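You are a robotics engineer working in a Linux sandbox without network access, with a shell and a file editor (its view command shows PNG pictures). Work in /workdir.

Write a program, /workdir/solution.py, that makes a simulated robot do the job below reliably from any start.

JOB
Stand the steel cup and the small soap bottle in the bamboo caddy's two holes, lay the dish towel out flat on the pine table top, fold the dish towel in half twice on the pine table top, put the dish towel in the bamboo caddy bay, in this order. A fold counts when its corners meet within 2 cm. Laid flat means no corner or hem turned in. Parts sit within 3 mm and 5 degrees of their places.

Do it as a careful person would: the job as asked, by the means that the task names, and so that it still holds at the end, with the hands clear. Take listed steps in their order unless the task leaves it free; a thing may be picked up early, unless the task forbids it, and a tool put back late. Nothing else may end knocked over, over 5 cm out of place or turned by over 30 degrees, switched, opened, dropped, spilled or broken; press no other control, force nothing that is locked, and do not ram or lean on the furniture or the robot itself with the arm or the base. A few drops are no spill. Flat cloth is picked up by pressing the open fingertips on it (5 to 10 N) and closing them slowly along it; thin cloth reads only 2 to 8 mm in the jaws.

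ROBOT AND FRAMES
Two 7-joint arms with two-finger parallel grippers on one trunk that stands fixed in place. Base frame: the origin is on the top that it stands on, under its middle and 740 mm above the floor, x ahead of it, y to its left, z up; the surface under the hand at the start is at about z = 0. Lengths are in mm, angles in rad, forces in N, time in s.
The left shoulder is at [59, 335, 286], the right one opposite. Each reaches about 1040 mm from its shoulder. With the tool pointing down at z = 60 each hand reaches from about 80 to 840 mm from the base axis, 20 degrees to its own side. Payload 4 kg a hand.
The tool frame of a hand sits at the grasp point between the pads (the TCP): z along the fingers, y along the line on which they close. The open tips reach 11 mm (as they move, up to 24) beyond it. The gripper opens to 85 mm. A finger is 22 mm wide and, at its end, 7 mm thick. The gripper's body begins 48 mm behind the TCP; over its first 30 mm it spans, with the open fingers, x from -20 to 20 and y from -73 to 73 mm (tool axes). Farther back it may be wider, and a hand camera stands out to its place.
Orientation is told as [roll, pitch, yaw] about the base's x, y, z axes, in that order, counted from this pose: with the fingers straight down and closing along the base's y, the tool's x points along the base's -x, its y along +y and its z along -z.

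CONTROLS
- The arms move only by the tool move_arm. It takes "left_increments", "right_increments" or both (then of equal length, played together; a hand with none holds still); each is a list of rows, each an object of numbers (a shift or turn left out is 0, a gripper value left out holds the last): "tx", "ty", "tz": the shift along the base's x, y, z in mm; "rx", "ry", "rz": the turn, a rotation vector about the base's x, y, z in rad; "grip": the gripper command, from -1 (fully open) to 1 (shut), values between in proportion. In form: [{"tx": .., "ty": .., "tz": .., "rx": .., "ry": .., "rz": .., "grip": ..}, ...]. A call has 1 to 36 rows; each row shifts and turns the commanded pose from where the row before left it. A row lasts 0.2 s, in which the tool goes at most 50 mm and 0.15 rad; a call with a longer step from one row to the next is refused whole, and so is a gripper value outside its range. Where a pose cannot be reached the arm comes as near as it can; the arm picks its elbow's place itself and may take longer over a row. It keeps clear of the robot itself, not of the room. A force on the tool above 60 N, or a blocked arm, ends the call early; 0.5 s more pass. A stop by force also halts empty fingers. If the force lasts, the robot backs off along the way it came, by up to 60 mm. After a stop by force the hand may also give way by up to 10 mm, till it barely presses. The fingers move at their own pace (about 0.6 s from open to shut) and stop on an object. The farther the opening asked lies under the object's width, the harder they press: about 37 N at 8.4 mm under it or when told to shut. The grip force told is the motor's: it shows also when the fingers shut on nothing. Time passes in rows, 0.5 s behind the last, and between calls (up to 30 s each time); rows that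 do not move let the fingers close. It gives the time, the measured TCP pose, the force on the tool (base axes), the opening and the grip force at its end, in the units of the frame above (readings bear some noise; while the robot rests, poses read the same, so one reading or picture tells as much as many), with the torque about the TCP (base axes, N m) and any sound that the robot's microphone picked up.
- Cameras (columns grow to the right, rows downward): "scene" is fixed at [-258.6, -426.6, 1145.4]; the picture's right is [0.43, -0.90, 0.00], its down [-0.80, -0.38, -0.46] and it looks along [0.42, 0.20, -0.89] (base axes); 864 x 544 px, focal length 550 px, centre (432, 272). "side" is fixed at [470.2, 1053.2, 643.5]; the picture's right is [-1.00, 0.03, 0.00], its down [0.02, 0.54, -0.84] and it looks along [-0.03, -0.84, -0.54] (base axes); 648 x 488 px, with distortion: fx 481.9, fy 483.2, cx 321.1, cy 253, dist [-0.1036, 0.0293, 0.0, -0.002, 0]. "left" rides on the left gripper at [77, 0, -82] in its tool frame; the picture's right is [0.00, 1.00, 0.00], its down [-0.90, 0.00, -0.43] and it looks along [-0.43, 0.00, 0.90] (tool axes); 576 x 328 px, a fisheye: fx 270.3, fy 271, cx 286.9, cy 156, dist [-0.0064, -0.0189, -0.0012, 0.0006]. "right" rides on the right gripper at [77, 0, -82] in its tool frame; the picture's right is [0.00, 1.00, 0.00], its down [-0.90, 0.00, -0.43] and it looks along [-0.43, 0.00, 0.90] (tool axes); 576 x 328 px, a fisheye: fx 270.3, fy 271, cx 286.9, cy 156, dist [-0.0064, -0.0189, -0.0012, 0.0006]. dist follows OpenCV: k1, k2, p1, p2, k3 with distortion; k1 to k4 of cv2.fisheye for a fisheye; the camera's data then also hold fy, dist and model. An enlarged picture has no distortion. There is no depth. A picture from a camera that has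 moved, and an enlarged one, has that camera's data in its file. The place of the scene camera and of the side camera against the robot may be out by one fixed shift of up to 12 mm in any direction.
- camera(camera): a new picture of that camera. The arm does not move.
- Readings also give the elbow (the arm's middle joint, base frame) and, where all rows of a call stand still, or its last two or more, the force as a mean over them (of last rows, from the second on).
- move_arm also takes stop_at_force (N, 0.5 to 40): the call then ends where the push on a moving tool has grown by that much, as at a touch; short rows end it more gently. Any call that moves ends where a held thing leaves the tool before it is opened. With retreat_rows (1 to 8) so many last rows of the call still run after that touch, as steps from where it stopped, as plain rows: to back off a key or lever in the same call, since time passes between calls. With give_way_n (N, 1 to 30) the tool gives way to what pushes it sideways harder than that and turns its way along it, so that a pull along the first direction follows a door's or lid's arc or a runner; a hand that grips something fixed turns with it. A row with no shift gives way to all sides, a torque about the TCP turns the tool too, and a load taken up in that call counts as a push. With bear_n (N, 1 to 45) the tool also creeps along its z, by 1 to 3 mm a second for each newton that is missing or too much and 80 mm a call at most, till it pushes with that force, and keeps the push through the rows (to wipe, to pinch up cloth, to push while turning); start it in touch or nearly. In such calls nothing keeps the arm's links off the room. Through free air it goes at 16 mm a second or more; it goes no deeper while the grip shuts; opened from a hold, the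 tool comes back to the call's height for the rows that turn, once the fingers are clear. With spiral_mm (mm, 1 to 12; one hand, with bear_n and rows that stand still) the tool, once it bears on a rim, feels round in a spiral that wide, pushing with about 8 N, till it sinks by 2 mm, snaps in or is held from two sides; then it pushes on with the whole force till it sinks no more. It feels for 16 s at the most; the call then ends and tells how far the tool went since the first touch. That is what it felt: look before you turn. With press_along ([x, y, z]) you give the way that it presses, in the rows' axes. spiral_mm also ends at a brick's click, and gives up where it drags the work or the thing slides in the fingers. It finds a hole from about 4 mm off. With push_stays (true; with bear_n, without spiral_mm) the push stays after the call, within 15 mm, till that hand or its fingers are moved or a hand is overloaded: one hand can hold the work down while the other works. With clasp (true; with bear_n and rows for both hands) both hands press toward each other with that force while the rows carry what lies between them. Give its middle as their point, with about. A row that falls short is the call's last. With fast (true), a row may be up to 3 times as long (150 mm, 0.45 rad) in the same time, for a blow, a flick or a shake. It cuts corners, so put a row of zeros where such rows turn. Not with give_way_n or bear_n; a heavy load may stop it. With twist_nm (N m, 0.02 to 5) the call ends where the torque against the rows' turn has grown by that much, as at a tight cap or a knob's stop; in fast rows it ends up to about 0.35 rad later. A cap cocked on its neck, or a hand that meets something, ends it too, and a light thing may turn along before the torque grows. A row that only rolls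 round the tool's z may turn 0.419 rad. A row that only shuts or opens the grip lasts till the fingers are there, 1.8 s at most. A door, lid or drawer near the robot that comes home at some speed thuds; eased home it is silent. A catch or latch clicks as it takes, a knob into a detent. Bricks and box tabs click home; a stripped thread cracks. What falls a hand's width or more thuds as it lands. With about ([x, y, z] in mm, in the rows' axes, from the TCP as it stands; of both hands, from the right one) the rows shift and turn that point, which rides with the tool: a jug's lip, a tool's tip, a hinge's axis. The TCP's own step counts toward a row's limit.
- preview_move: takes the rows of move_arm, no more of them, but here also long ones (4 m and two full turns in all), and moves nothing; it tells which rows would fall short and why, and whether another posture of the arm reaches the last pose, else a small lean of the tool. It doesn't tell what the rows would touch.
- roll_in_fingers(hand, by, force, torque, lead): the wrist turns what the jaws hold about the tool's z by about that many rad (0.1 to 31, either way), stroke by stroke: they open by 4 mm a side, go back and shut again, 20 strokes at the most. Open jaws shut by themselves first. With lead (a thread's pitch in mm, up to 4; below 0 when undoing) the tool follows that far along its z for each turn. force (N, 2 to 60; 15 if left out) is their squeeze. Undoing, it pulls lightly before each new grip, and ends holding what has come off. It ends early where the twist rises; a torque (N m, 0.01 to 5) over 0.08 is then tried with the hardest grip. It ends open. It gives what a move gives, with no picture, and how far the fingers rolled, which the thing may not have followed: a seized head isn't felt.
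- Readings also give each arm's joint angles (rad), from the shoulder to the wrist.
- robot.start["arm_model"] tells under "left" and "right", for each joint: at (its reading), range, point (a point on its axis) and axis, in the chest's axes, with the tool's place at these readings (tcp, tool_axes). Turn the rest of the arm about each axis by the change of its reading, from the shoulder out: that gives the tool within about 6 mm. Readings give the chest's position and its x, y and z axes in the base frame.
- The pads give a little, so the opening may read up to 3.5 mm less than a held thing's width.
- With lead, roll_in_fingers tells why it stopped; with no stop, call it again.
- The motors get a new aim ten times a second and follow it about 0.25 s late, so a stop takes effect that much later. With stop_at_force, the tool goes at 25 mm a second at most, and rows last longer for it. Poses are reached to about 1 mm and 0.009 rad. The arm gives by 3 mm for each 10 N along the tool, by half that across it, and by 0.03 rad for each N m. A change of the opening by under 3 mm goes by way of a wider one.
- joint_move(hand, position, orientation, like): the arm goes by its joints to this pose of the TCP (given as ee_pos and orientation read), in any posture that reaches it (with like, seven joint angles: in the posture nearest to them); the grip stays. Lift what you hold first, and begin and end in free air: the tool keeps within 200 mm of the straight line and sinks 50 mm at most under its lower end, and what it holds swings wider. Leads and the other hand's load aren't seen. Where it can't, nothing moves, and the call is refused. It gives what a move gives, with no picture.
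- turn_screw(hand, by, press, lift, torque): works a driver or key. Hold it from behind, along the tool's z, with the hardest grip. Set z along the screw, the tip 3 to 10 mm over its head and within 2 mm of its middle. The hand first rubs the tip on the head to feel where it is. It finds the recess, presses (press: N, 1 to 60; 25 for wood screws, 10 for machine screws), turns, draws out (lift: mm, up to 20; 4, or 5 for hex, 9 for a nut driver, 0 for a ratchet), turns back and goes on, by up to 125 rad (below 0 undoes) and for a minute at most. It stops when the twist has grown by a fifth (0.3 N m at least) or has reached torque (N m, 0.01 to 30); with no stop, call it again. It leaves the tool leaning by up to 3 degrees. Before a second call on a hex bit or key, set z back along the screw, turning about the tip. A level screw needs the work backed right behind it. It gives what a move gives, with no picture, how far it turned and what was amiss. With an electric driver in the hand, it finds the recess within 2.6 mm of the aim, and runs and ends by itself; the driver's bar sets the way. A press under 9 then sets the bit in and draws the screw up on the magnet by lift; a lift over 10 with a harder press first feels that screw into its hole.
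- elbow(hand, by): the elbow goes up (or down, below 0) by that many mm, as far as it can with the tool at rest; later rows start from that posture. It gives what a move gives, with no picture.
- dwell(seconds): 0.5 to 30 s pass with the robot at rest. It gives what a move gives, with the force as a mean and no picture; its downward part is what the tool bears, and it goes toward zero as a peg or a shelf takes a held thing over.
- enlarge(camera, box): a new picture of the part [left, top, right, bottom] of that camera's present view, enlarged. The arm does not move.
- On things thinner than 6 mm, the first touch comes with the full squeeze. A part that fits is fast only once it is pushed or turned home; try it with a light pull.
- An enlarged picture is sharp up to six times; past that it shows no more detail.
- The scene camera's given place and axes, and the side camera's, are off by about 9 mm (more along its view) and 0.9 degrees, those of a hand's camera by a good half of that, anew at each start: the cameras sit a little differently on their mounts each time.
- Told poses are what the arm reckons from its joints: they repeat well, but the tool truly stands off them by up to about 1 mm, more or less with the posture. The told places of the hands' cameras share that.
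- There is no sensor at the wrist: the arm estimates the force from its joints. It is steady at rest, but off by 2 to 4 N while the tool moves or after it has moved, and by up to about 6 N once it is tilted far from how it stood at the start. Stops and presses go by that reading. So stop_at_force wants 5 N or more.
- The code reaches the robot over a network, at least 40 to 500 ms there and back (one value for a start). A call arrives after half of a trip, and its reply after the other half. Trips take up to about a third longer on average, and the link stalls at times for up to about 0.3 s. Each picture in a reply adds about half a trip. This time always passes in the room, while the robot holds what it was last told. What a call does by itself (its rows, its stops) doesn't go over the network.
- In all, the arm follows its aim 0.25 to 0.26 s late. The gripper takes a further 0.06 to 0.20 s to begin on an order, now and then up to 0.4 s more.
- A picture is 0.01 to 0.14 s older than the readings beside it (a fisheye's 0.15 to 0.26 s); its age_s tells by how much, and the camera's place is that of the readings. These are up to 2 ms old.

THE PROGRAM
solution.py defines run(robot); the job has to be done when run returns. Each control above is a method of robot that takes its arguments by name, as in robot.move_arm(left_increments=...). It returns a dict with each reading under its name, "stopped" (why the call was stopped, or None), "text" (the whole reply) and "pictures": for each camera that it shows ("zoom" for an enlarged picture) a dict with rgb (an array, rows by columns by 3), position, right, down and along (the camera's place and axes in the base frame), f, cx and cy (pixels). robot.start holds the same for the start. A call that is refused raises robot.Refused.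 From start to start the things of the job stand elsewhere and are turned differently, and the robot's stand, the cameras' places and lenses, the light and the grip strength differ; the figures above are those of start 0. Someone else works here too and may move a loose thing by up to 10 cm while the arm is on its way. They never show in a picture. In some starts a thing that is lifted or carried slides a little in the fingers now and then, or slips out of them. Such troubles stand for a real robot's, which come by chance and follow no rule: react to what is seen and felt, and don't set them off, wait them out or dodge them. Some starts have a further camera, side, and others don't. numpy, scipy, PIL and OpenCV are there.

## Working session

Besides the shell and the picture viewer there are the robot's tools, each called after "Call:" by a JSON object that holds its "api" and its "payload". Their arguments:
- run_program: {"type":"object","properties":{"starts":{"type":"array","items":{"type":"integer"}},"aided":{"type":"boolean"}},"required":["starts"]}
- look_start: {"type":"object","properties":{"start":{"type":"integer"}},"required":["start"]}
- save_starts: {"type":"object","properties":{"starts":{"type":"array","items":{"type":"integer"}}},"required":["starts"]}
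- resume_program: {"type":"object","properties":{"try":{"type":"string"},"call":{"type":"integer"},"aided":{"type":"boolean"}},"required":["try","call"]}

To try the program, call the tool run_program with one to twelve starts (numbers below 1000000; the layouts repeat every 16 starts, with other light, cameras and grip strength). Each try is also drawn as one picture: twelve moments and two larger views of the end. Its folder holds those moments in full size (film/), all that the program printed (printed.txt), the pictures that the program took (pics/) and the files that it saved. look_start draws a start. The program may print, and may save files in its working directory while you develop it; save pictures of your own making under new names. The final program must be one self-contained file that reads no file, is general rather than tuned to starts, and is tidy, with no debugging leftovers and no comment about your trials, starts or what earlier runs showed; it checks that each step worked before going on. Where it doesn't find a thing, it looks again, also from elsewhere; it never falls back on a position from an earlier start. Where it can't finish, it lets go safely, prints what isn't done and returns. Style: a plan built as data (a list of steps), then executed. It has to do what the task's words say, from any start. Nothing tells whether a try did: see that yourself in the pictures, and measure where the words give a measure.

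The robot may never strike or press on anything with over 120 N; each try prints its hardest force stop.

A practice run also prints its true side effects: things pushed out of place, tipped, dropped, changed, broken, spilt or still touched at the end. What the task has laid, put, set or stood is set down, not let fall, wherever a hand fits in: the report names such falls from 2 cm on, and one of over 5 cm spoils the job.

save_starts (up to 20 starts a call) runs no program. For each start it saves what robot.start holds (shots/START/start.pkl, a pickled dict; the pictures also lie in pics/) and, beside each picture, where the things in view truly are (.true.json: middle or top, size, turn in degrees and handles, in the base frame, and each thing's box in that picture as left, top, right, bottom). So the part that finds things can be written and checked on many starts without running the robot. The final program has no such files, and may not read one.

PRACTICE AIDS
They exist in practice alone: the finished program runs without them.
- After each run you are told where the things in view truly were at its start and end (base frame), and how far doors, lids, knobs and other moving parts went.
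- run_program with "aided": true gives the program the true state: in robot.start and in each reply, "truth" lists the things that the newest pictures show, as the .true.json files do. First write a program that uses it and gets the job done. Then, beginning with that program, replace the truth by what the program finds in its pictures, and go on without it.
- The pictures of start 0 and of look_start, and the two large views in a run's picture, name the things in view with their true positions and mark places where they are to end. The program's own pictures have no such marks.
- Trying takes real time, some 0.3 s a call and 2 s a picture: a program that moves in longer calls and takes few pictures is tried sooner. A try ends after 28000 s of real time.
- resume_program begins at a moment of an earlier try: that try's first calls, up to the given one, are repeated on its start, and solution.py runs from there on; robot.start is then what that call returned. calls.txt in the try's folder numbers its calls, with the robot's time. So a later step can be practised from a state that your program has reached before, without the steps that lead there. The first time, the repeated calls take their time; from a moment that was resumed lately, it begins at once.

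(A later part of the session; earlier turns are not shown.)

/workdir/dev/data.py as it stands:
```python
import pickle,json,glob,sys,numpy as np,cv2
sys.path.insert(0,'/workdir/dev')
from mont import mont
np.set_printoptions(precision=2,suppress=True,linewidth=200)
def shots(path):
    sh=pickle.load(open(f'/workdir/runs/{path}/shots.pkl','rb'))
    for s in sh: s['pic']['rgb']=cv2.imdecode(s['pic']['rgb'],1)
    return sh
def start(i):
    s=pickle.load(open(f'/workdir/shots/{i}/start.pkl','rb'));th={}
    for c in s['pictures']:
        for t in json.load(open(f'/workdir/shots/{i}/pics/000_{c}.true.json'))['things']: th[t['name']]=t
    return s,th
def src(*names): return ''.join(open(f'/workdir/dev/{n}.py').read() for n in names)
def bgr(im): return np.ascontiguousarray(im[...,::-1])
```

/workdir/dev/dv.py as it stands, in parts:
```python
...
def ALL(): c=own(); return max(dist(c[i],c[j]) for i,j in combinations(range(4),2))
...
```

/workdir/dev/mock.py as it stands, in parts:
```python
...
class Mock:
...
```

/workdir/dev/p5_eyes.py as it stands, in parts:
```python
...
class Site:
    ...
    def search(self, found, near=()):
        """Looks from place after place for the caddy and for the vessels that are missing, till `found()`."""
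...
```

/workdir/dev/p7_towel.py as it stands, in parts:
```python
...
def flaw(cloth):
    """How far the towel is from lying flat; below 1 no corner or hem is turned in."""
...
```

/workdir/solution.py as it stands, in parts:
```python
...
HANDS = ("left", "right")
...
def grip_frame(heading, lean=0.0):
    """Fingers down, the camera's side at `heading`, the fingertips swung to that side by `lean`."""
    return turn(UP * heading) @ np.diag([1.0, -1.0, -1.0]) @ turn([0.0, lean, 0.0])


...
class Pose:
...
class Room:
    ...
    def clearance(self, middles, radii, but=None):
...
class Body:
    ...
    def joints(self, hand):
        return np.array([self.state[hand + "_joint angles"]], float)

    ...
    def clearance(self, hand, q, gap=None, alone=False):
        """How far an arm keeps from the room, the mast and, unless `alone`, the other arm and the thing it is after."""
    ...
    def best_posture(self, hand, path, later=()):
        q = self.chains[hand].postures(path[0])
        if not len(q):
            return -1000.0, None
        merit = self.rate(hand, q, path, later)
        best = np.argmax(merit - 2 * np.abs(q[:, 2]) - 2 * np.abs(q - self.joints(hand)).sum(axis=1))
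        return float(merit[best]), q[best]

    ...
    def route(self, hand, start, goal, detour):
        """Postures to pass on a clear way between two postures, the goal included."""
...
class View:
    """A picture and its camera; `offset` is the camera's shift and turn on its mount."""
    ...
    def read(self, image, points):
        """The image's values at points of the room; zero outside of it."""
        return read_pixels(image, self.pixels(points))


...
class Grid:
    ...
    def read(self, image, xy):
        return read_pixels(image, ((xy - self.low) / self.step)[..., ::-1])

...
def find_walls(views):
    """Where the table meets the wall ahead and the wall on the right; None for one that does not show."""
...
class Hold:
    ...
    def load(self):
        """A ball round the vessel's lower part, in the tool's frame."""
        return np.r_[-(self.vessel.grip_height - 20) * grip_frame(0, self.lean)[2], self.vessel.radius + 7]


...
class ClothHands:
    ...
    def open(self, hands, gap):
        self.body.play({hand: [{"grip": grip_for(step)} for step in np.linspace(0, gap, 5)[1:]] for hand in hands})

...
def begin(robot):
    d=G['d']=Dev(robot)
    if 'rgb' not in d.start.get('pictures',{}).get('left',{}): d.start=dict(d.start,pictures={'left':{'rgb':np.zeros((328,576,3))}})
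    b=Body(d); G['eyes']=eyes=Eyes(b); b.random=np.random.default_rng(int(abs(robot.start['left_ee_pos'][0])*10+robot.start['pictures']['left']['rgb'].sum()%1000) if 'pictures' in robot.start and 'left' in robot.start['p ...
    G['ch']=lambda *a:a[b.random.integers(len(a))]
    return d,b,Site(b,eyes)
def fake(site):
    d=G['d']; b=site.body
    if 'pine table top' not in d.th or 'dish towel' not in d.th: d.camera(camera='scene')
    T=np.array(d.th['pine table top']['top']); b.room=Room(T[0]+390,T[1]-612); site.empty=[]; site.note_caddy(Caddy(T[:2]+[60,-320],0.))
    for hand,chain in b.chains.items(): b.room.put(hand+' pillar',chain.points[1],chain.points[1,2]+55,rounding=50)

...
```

View /workdir/runs/047_start293/film.png

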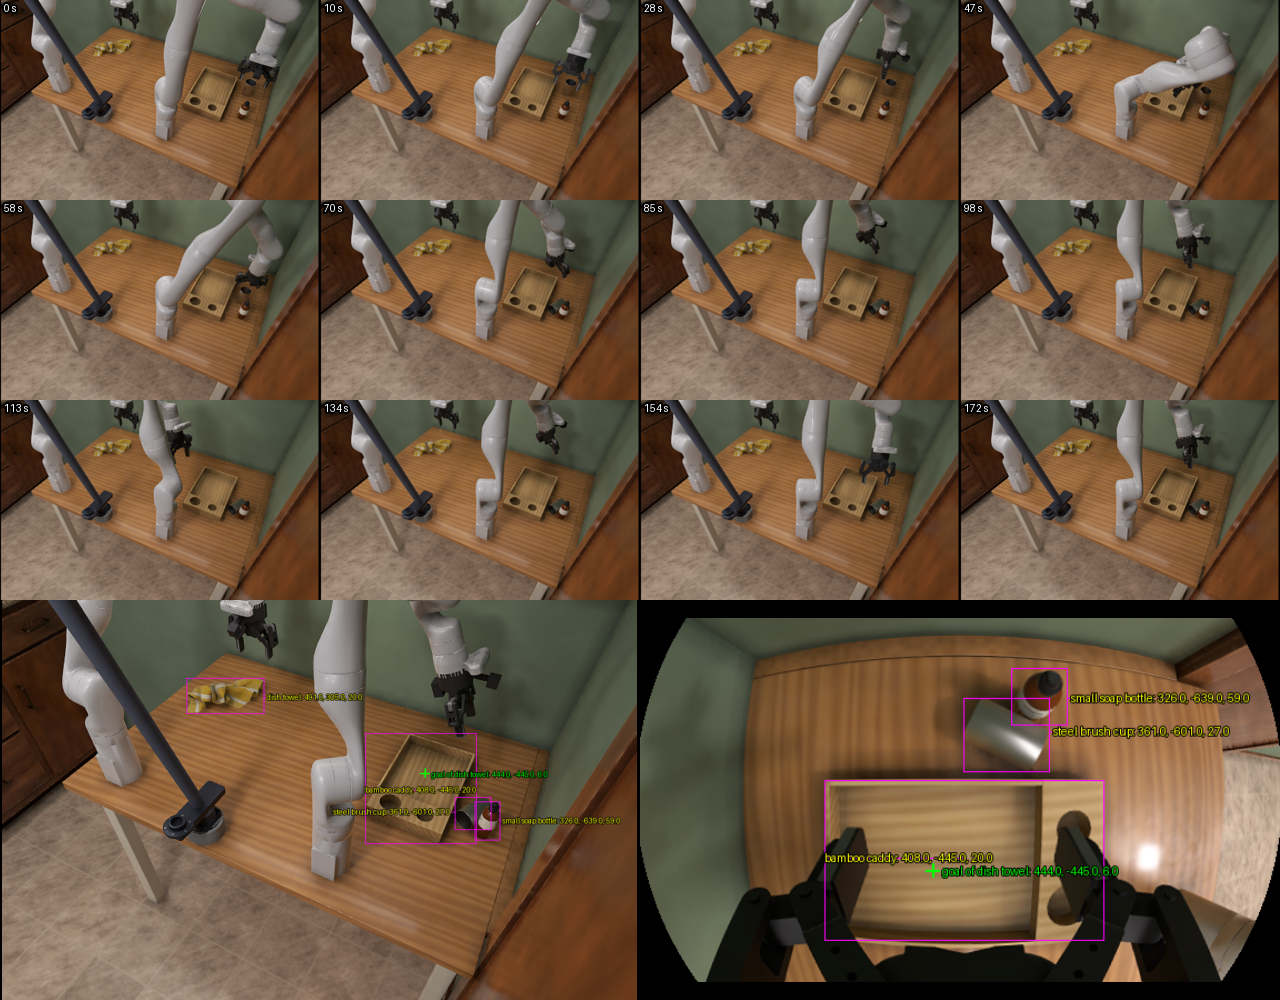

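```bash
cd /workdir; for r in 028 029 030 031 032 033 034 035 036 037; do f=$(ls runs/${r}_start*/solution.py | head -1); echo "$r: $(grep -E "def (stow|scoop|take_fold|to_bay|grab|try_)" $f | tr -d ' ' | cut -c4-30 | tr '\n' ' ') n=$(cat runs/${r}_start*/notes.txt 2>/dev/null | grep -c -E 'stow')"; done; grep -l -E "stow|bay" dev/e*.py | tr '\n' ' '; echo; cat runs/047_start299/calls.txt | tr '\n' ' '; python - <<'E'
import pickle,numpy as np
L=pickle.load(open('/workdir/runs/047_start296/log.pkl','rb'))
n=0
for k,e in enumerate(L):
    s=e['state']
    if 'time_s' in s and 325<s['time_s']<353 and e['name']=='move_arm': print(k,s['time_s'],len(e['kw'].get('left_increments',[])),{a:b for a,b in e['kw'].items() if 'incre' not in a},(s['stopped'] or '')[:30],s['left_ee_pos'],s['left_wrist_force'],s['left_finger_gap'],np.round(s['left_joint angles'],1))
E
python - <<'E'
import sys; sys.argv=['x']
exec(open('/workdir/dev/mock.py').read())
sh=shots('047_start299'); st=sh[0]['state']; print({k:v for k,v in st.items() if 'ee_pos' in k or 'elbow' in k or 'joint' in k}); print([(s['cam'],s['kind']) for s in sh])
E
```

```text
028: stow(self):  n=5
029: try_moves(self,ways,count=N  n=21
030: try_moves(self,ways,count=N  n=0
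031: try_moves(self,ways,count=N scoop(x,t,h,P,inward,tag,al  n=1
032: try_moves(self,ways,count=N scoop(x,t,h,P,inward,tag,al  n=0
033: try_moves(self,ways,count=N scoop(x,t,h,P,inward,tag,al  n=0
034: try_moves(self,ways,count=N scoop(x,t,h,P,inward,tag,al  n=0
035: try_moves(self,ways,count=N scoop(x,t,h,P,inward,tag,al  n=0
036: try_moves(self,ways,count=N scoop(x,t,h,P,inward,tag,al  n=0
037: try_moves(self,ways,count=N scoop(x,t,h,P,inward,tag,al  n=0
dev/e21.py dev/e23.py dev/e24.py dev/e25.py dev/e27.py dev/e29.py dev/e30.py dev/e32.py dev/e33.py dev/e34.py dev/e35.py dev/e36.py dev/e37.py dev/e38.py dev/e9.py 
1 0.3 s enlarge 2 1.4 s enlarge 3 2.6 s camera 4 33.1 s camera 5 63.5 s camera 6 94.7 s joint_move 7 97.5 s joint_move 8 100.6 s joint_move 9 102.5 s joint_move 10 104.0 s move_arm 11 104.4 s enlarge 156 325.9 14 {}  [364.3, 20.7, 303.4] [1.9, 0.3, -1.4] 85.1 [ 1.3  0.1  0.3  1.8  0.4  1.  -1.2]
158 327.8 0 {}  [364.3, 20.5, 303.3] [1.8, 0.8, -1.6] 85.1 [ 1.3  0.1  0.3  1.8  0.4  1.  -1.2]
160 333.0 3 {}  [520.4, -172.5, 117.4] [2.0, 1.0, -1.3] 85.1 [ 1.   1.1  0.5  0.6 -0.4  1.5 -0.7]
162 334.5 3 {}  [520.0, -167.5, 40.2] [2.2, -0.8, 0.1] 57.9 [ 1.   1.2  0.5  0.7 -0.4  1.3 -0.7]
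163 336.3 6 {'stop_at_force': 6}  [521.2, -169.2, 18.2] [1.0, 2.1, 4.5] 58.9 [ 1.   1.2  0.5  0.7 -0.4  1.3 -0.7]
164 338.7 7 {}  [521.4, -167.3, 106.3] [1.2, -1.9, 0.8] 85.1 [ 1.   1.1  0.5  0.6 -0.4  1.5 -0.7]
165 341.3 9 {}  [374.2, 21.4, 302.7] [2.3, 0.3, 0.1] 85.1 [ 1.7  0.2  0.9  1.8  0.2  0.9 -1. ]
167 344.3 9 {}  [521.8, -172.1, 117.8] [1.5, -0.6, -0.3] 85.1 [ 1.   1.1  0.5  0.6 -0.4  1.5 -0.7]
169 345.8 3 {}  [522.2, -168.2, 40.3] [1.4, -0.6, 0.9] 58.2 [ 1.   1.2  0.5  0.7 -0.4  1.3 -0.7]
170 347.8 6 {'stop_at_force': 6}  [521.9, -169.0, 18.3] [0.0, -0.3, 5.0] 58.9 [ 1.   1.2  0.5  0.7 -0.4  1.3 -0.7]
171 350.2 7 {}  [522.4, -166.9, 105.9] [0.8, -0.5, 0.2] 85.1 [ 1.   1.1  0.5  0.6 -0.4  1.5 -0.7]
172 352.8 9 {}  [375.2, 21.4, 303.2] [1.5, -0.5, -0.8] 85.1 [ 1.8  0.2  0.9  1.8  0.2  0.9 -1. ]
{'left_ee_pos': [375.1, -28.6, 272.6], 'left_joint angles': [0.71, 0.442, -0.211, 1.412, 0.093, 1.297, 2.213], 'left_elbow': [199.1, 218.1, 667.0], 'right_ee_pos': [421.3, -464.7, 265.4], 'right_joint angles': [0.49, 0.361, 1.155, 1.765, -0.349, 1.244, -2.386], 'right_elbow': [200.2, -265.3, 677.0]}
[('left', 'enlarge'), ('right', 'enlarge'), ('scene', 'camera'), ('scene', 'camera'), ('scene', 'camera'), ('right', 'enlarge')]
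```

Call:
{"api": "save_starts", "payload": {"starts": [299]}}

```text
shots/299: start.pkl, pics/000_scene.true.json, pics/000_right.true.json, pics/000_left.true.json, pics/000_side.true.json
```

```bash
cd /workdir; sed -n '/def stow/,/^def \|^class /p' $(ls runs/028_start*/solution.py | head -1) | head -32; grep -h -E "stow|rim|grip3|lift" runs/028_start*/notes.txt runs/029_start*/notes.txt | cut -c1-130 | head -40; grep -n "scoop(" dev/e2[3-7].py | cut -c1-220 | head; cat > tmp/m14.py <<'E'
exec(open('/workdir/dev/mock.py').read())
def note(*a): pass
m=Mock(299); d,b,site=begin(m); fake(site); del b.room.things['caddy']
for back in (0,-4,-10,-16):
    b.room.back=298+390+back; print(back,[b.clearance(h,b.joints(h)).round() for h in HANDS],end=' ')
    t=time.time()
    try: q=b.best_posture('right',[Pose(np.array([300.,-600,250]),grip_frame(-.5,.4),85)])[1]; print(len(b.route('right',b.joints('right')[0],q,False)))
    except Trouble as e: print(e,time.time()-t)
views=[(View(m.start['pictures'][h],None,85),4) for h in HANDS]+[(View(m.start['pictures']['scene']),.4)]
print(find_walls(views),298+398,-175-621)
E
sed -i '1i import time' tmp/m14.py; python tmp/m14.py
```

```text
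    def stow(self):
        """Lifts the folded towel by its spine and lays it into the bay, open end first."""
        hands, body, site = self.hands, self.body, self.hands.site
        cloth, bite = hands.cloth, Bite(*V['bite3'])
        middle, length, _, inward = cloth.box()
        spine, hanging = cloth.edge_at(middle, -inward), TOWEL_LENGTH / 2 - bite.depth
        hands.park("left")
        way = toward(site.caddy.yaw) * np.sign(np.cos(site.caddy.yaw))
        tail = site.caddy.place(BAY_MIDDLE) - TOWEL_LENGTH / 4 * way

        def plans():
            for pinch, lean, low in product(pinches("right", spine, inward, bite), (0.0, 0.3, -0.3), (0.0, -0.2)):
                frame = pinch.turned(-way)
                yield pinch, [pinch.closing(0, 25), tips_at(pinch.middle() + 0.5 * hanging * inward, 0.65 * hanging, pinch.turned(inward)),
                              tips_at(pinch.middle() + 0.9 * hanging * inward, hanging + 70, tipped(pinch.turned(inward), AHEAD, lean)),
                              tips_at(tail + 30 * way, hanging + 70, tipped(frame, way, lean)),
                              tips_at(tail + 4 * way, hanging + 16, tipped(frame, way, lean)),
                              tips_at(tail + 0.55 * hanging * way, 0.62 * hanging, tipped(frame, way, low)),
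                              tips_at(tail + hanging * way, CADDY_FLOOR + V['stowz'], frame)]

        body.target = "caddy"
        plan = hands.plan("right", plans())
        if plan is None:
            raise Trouble("the folded towel is out of reach")
        hands.set_on(*plan)
        hands.close(plan[0])
        watch("grip3", None, None, None)
        body.move({"right": plan[1][:4]}, stride=22, rest=3)
        watch("hang3", None, None, None)
        hands.check_holds(["right"])
        body.move({"right": plan[1][4:]}, stride=14, rest=1)
        watch("land3", None, None, None)
{'pullz': 90, 'sweep': 2.0, 'inset1': 14, 'inset2': 70, 'bite2': (36, 48, 0, 0), 'bite3': (48, 56, 3, 1), 'rel2': 'lift'}
{'pullz': 160, 'sweep': 3.0, 'inset1': 14, 'inset2': 70, 'bite2': (42, 50, 1.5, 0), 'bite3': (50, 60, 3, 0.4), 'rel2': 'lift'}
grip3 386 410 -167 29|406 -176 6|396 -181 3|403 -175 1 o 0.23 top 39 s 25 12 9 30
== stow call 172 409 342 -378 38|356 -406 7|369 -380 7|385 -403 7 o 0.22 top 42 s 44 29 28 59
{'pullz': 90, 'sweep': 2.0, 'inset1': 22, 'inset2': 70, 'bite2': (42, 50, 1.5, 0), 'bite3': (48, 56, 3, 1), 'rel2': 'lift'}
grip3 554 483 -168 10|411 -192 12|400 -196 1|416 -161 1 o 0.22 top 45 s 76 16 38 68
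== stow call 212 576 356 -459 16|350 -383 8|354 -373 7|391 -386 7 o 0.24 top 61 s 77 11 39 81
{'pullz': 90, 'sweep': 2.0, 'inset1': 22, 'inset2': 55, 'bite2': (42, 50, 1.5, 0.5), 'bite3': (48, 56, 3, 1), 'rel2': 'lift'}
grip3 276 386 -67 8|366 141 1|479 -88 1|379 -76 1 o 0.34 top 40 s 209 255 101 13
== stow call 113 296 302 -179 7|433 -197 36|404 -147 43|382 -124 1 o 0.28 top 61 s 135 58 53 97
grip3 297 410 -164 28|419 -182 4|401 -186 1|423 -163 2 o 0.23 top 43 s 31 19 32 29
== stow call 134 314 353 -372 12|353 -383 7|359 -382 7|384 -417 8 o 0.22 top 39 s 12 6 43 55
{'pullz': 90, 'sweep': 3.0, 'inset1': 22, 'inset2': 70, 'bite2': (36, 48, 0, 0), 'bite3': (48, 56, 3, 1), 'rel2': 'lift'}
{'pullz': 90, 'sweep': 3.0, 'inset1': 14, 'inset2': 55, 'bite2': (42, 50, 1.5, 0.5), 'bite3': (50, 60, 3, 0.4), 'rel2': 'lift'}
{'pullz': 90, 'sweep': 3.0, 'inset1': 14, 'inset2': 55, 'bite2': (42, 50, 1.5, 0.5), 'bite3': (60, 68, 3, 1), 'rel2': 'lift'}
{'pullz': 90, 'sweep': 2.0, 'inset1': 14, 'inset2': 55, 'bite2': (42, 50, 1.5, 0), 'bite3': (50, 60, 3, 0.4), 'rel2': 'lift'}
grip3 512 365 -167 22|383 -164 1|393 -183 3|395 -182 1 o 0.25 top 40 s 28 22 3 40
== stow call 223 531 368 -252 7|366 -300 7|391 -295 7|401 -299 7 o 0.27 top 45 s 48 25 11 57
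{'pullz': 160, 'sweep': 3.0, 'inset1': 22, 'inset2': 55, 'bite2': (42, 50, 1.5, 0.5), 'bite3': (60, 68, 3, 1), 'rel2': 'lift'}
grip3 263 457 -169 2|452 -132 38|500 -148 56|478 -136 20 o 0.23 top 65 s 52 54 44 43
== stow3 call 128 281 477 -166 4|461 -136 1|517 -113 2|513 -112 1 o 0.28 top 39 s 34 61 4 65
== stow4 call 145 314 498 -106 2|455 -26 14|548 86 12|528 50 18 o 0.26 top 51 s 92 146 42 160
== stow5 call 163 358 469 -368 12|424 -310 9|513 -432 36|485 -422 7 o 0.24 top 54 s 73 153 42 57
grip3 581 505 -203 7|475 -183 30|512 -186 2|544 -187 29 o 0.25 top 43 s 43 46 42 48
== stow3 call 233 612 442 -445 7|509 -434 12|474 -168 12|476 -161 1 o 0.4 top 66 s 68 268 13 286
grip3 402 274 -184 1|283 -180 27|282 -174 25|292 -170 27 o 0.23 top 45 s 28 6 11 35
== stow3 call 184 423 484 22 2|375 -111 1|314 43 19|325 45 21 o 0.21 top 72 s 172 167 11 162
== stow4 call 207 476 443 -51 1|460 88 1|518 -112 17|502 -110 15 o 0.24 top 63 s 140 209 16 85
== stow5 call 226 519 432 -312 1|384 -332 10|523 -389 26|519 -407 25 o 0.27 top 57 s 53 151 18 131
grip3 252 571 -153 63|578 -153 57|547 -164 28|562 -172 9 o 0.26 top 63 s 9 44 25 58
== stow3 call 128 271 516 -105 22|521 -103 20|493 -107 3|500 42 3 o 0.25 top 30 s 6 33 149 149
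== stow4 call 146 305 514 -106 32|520 -106 29|495 -99 1|511 44 2 o 0.25 top 34 s 7 38 144 153
== stow5 call 163 339 534 -284 38|533 -276 35|530 -301 7|361 -291 8 o 0.26 top 39 s 9 38 169 176
grip3 462 331 -47 59|315 -41 37|299 -71 7|326 -59 34 o 0.25 top 59 s 28 45 40 28
== stow3 call 206 482 380 -16 16|368 1 4|406 147 2|369 -21 1 o 0.24 top 35 s 24 151 172 19
== stow4 call 223 513 381 -16 7|367 0 5|408 151 2|370 -21 1 o 0.24 top 39 s 21 156 176 13
grip3 380 513 -175 21|397 -215 1|426 -61 3|502 -157 43 o 0.26 top 64 s 124 157 129 30
== stow3 call 179 398 537 -154 1|488 -29 1|444 -8 5|518 -132 16 o 0.23 top 41 s 134 49 145 33
== stow4 call 199 442 349 -129 2|319 -30 1|391 36 4|382 -115 2 o 0.2 top 54 s 103 98 151 36
== stow5 call 217 486 542 -467 30|470 -409 7|376 -466 11|528 -439 18 o 0.2 top 58 s 95 110 155 34
dev/e27.py:21:        R=scoop(x,t,h,spine,-way,'a',free=free)
0 [array([-9.]), array([-14.])] the right arm finds no clear way 0.8562839031219482
-4 [array([-11.]), array([-16.])] the right arm finds no clear way 0.714409589767456
-10 [array([-12.]), array([-20.])] the right arm finds no clear way 0.69801926612854
-16 [array([-13.]), array([-24.])] the right arm finds no clear way 0.6872570514678955
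[694.0, -798.0] 696 -796
```

```bash
cd /workdir; cat > tmp/sf.py <<'E'
import re,glob,sys,numpy as np
# signed offsets: strip (left top-bottom, right top-bottom) and packet layers 1,2,3 against the bottom one
S=[];P=[]
for r in sys.argv[1:]:
  for d in sorted(glob.glob(f'/workdir/runs/{r}_start*')):
    L=open(d+'/notes.txt').read().splitlines(); st=None; var=''; ex=''
    for l in L:
        if l[0]=='{': var=l.replace("'",'').replace(' ','')
        m=re.match(r'(== )?(\w+) #(\d+) @(\d+) (\d+) ((?:-?\d+ -?\d+ -?\d+\|?){4}) o ([\d.]+) top (\d+) P (\d+) (\d+) ALL (\d+) ?(.*)',l)
        if not m: continue
        c=np.array([p.split() for p in m[6].split('|')],int)
        if m[2]=='spread':
            o=np.argsort(c[:,0]); nr,fr=o[:2],o[2:]; nl,nr_=nr[np.argsort(-c[nr,1])]; fl,fr_=fr[np.argsort(-c[fr,1])]; order=[fl,nl,nr_,fr_]; stage=0; fl_=re.search(r'flaw([\d.]+)',l); z0=c[order][:,2]; continue
        c=c[order] if 'order' in dir() else c
        if m[2] in('strip','fold1') and stage==0: st=np.r_[c[1]-c[0],c[2]-c[3]]; S.append(st); stage=1; line=f"{d[14:].replace('_start','.')} z{z0} strip L{c[1,:2]-c[0,:2]} R{c[2,:2]-c[3,:2]} z{c[:,2]}"
        if m[2]=='land2': ex=f'land{c[2,:2]-c[0,:2]}{c[3,:2]-c[0,:2]}'
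        if m[2] in('packet','fold2') and stage==1:
            stage=2; print(line,'|',m[11],*[v for v in (c[1:]-c[0])[:,:2]],'z',c[:,2],var[-22:] if 'over' in var else ''); P.append((c[1:]-c[0]).ravel())
        if stage==1 and m[2] in('strip','fold1') and max(int(m[9]),int(m[10]))>25 and int(m[9])<400: print(line)
S,P=np.array(S),np.array(P); P=P[np.abs(P).max(1)<60]
print('strip med',np.median(S,0),'mad',np.median(np.abs(S-np.median(S,0)),0)*1.48); print('packet med',np.median(P,0),'mad',(np.median(np.abs(P-np.median(P,0)),0)*1.48).round())
E
python tmp/sf.py 045 046 047 | sed 's/  */ /g'
```

```text
045.256 z[ 1 16 1 4] strip L[ 7 -12] R[-3 -4] z[ 1 18 2 1] | 13 [-2 -7] [-8 -5] [-2 -4] z [ 1 7 10 10] 
045.257 z[ 3 18 1 1] strip L[ 6 -9] R[-2 -1] z[ 1 20 3 1] | 204 [ 7 -9] [ 12 -47] [ -13 -204] z [ 1 20 39 5] 
045.258 z[ 7 11 7 3] strip L[-4 -5] R[-4 -5] z[ 1 12 3 1] | 15 [-6 -4] [-10 -2] [-7 -8] z [ 1 2 3 11] 
045.259 z[ 3 7 1 11] strip L[-1 3] R[-3 0] z[1 8 3 1] | 31 [-2 3] [0 6] [ -6 -24] z [1 4 7 8] 
045.261 z[ 4 19 1 3] strip L[ 7 -21] R[ -7 -10] z[ 1 21 3 1]
045.261 z[ 4 19 1 3] strip L[ 7 -21] R[ -7 -10] z[ 1 21 3 1] | 54 [ 2 -16] [-1 9] [ 22 -33] z [ 1 16 6 31] 
045.262 z[ 5 10 2 1] strip L[-7 -9] R[-5 -5] z[ 1 12 6 4] | 13 [-9 -8] [-7 5] [-7 -4] z [1 2 1 4] 
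045.264 z[ 4 13 1 9] strip L[-1 -4] R[-3 -4] z[ 1 15 5 3] | 20 [-4 -3] [-13 -4] [-11 -13] z [ 1 6 8 12] 
045.266 z[ 1 2 20 1] strip L[-5 5] R[ 7 11] z[ 3 5 22 2] | 30 [-5 4] [-3 -9] [-17 -10] z [ 1 3 4 24] 
045.268 z[ 2 10 5 1] strip L[ -4 -10] R[-2 -7] z[ 2 12 3 1] | 213 [ -4 -10] [20 -4] [ 43 -209] z [ 1 12 5 3] 
045.270 z[1 3 8 1] strip L[-3 3] R[-6 8] z[ 1 4 10 3] | 12 [-3 2] [-9 0] [-1 -3] z [ 1 3 6 13] 
045.272 z[ 1 17 1 7] strip L[12 -9] R[-5 5] z[ 1 19 2 1] | 17 [ 2 -2] [ 2 10] [12 6] z [ 1 7 13 11] 
046.273 z[3 4 7 8] strip L[-4 -8] R[-5 -6] z[1 9 6 1] | 14 [-5 -7] [-5 2] [ -2 -10] z [ 1 2 4 10] 
046.274 z[ 7 10 3 25] strip L[-2 -5] R[-5 -6] z[ 1 12 6 1] | 20 [-5 -5] [-4 2] [ -4 -14] z [ 1 2 5 15] 
046.275 z[ 1 11 1 10] strip L[-4 7] R[-7 3] z[ 1 14 1 1] | 13 [-6 7] [-2 5] [2 0] z [1 2 4 9] 
046.276 z[ 2 23 3 6] strip L[ 1 -3] R[-1 -6] z[ 1 21 6 1] | 207 [-1 -1] [17 -1] [ 37 -204] z [1 3 5 2] 
046.277 z[ 9 17 1 1] strip L[0 3] R[-4 -4] z[ 1 19 3 2] | 26 [-10 8] [-15 17] [-9 7] z [ 1 8 13 11] 
046.278 z[ 6 14 4 10] strip L[-1 -8] R[-5 -7] z[ 1 16 6 1] | 23 [-5 -6] [-11 6] [-13 -16] z [ 1 3 5 11] 
046.280 z[ 7 10 1 12] strip L[-6 -4] R[-5 -7] z[ 1 13 2 1] | 21 [-9 -4] [-3 6] [ -4 -12] z [ 1 3 4 15] 
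046.281 z[4 6 3 4] strip L[-4 -3] R[-6 -6] z[1 8 4 1] | 16 [-5 -3] [-6 3] [-1 -8] z [ 1 3 9 15] 
046.282 z[3 8 7 1] strip L[ 0 -5] R[-3 -6] z[ 1 10 7 1] | 208 [ 0 -6] [18 14] [ -5 -192] z [ 1 7 1 18] 
046.284 z[ 5 12 1 1] strip L[ 1 -20] R[ -5 -12] z[ 1 13 1 1] | 37 [ 3 -19] [-8 16] [ -1 -15] z [ 1 12 12 23] 
046.286 z[ 1 17 5 7] strip L[ 5 -8] R[-1 -5] z[ 1 19 5 1] | 15 [-3 -4] [-4 -2] [-7 -8] z [ 1 11 14 12] 
046.288 z[ 1 17 6 1] strip L[ 4 -10] R[-5 -5] z[ 1 19 7 3] | 31 [-7 -4] [-16 16] [ 0 26] z [1 1 1 1] 
047.290 z[ 2 18 5 6] strip L[ 4 -7] R[-5 -2] z[ 1 19 6 1] | 20 [-6 -3] [-15 -5] [-13 -12] z [ 1 8 9 11] nto:C,bear2:7,over2:7}
047.290 z[1 9 1 1] strip L[-3 8] R[-33 10] z[3 9 1 1]
047.291 z[ 3 7 4 12] strip L[-7 -4] R[-5 -1] z[1 9 6 1] | 18 [-7 -4] [-6 5] [ -6 -11] z [ 1 2 3 11] to:C,bear2:11,over2:7}
047.292 z[ 1 10 3 12] strip L[-9 -1] R[-5 -5] z[ 1 12 5 1] | 59 [-11 -1] [-7 38] [ 5 54] z [ 1 2 1 14] o:C,bear2:11,over2:10}
047.294 z[ 1 16 1 1] strip L[ 5 -6] R[-5 -4] z[ 1 17 3 1] | 21 [-3 -2] [-5 19] [ 1 16] z [ 1 2 1 10] nto:B,bear2:7,over2:7}
047.296 z[ 3 16 4 1] strip L[ 1 -5] R[-4 -6] z[ 1 17 5 3] | 182 [-4 -4] [-14 -4] [ -8 -182] z [ 1 11 12 6] nto:C,bear2:7,over2:7}
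047.298 z[4 9 3 1] strip L[-7 -6] R[-3 -3] z[ 1 10 3 1] | 18 [-7 -5] [-16 6] [-16 -4] z [1 3 6 7] to:B,bear2:7,over2:10}
047.298 z[1 6 1 1] strip L[-7 -5] R[-6 39] z[6 7 2 1]
047.300 z[1 1 2 4] strip L[-53 15] R[-58 11] z[11 1 1 1]
047.300 z[12 16 3 1] strip L[ 4 -13] R[ -5 -14] z[ 1 19 1 6] | 22 [-3 -4] [-2 16] [-3 -4] z [ 1 4 13 20] to:B,bear2:7,over2:10}
strip med [-1. -5. 11. -5. -5. 2.] mad [5.92 4.44 7.4 1.48 2.96 2.96]
packet med [-5. -4. 2. -6. 5. 5. -4. -8. 10.] mad [3. 3. 1. 4. 7. 4. 4. 7. 3.]
```

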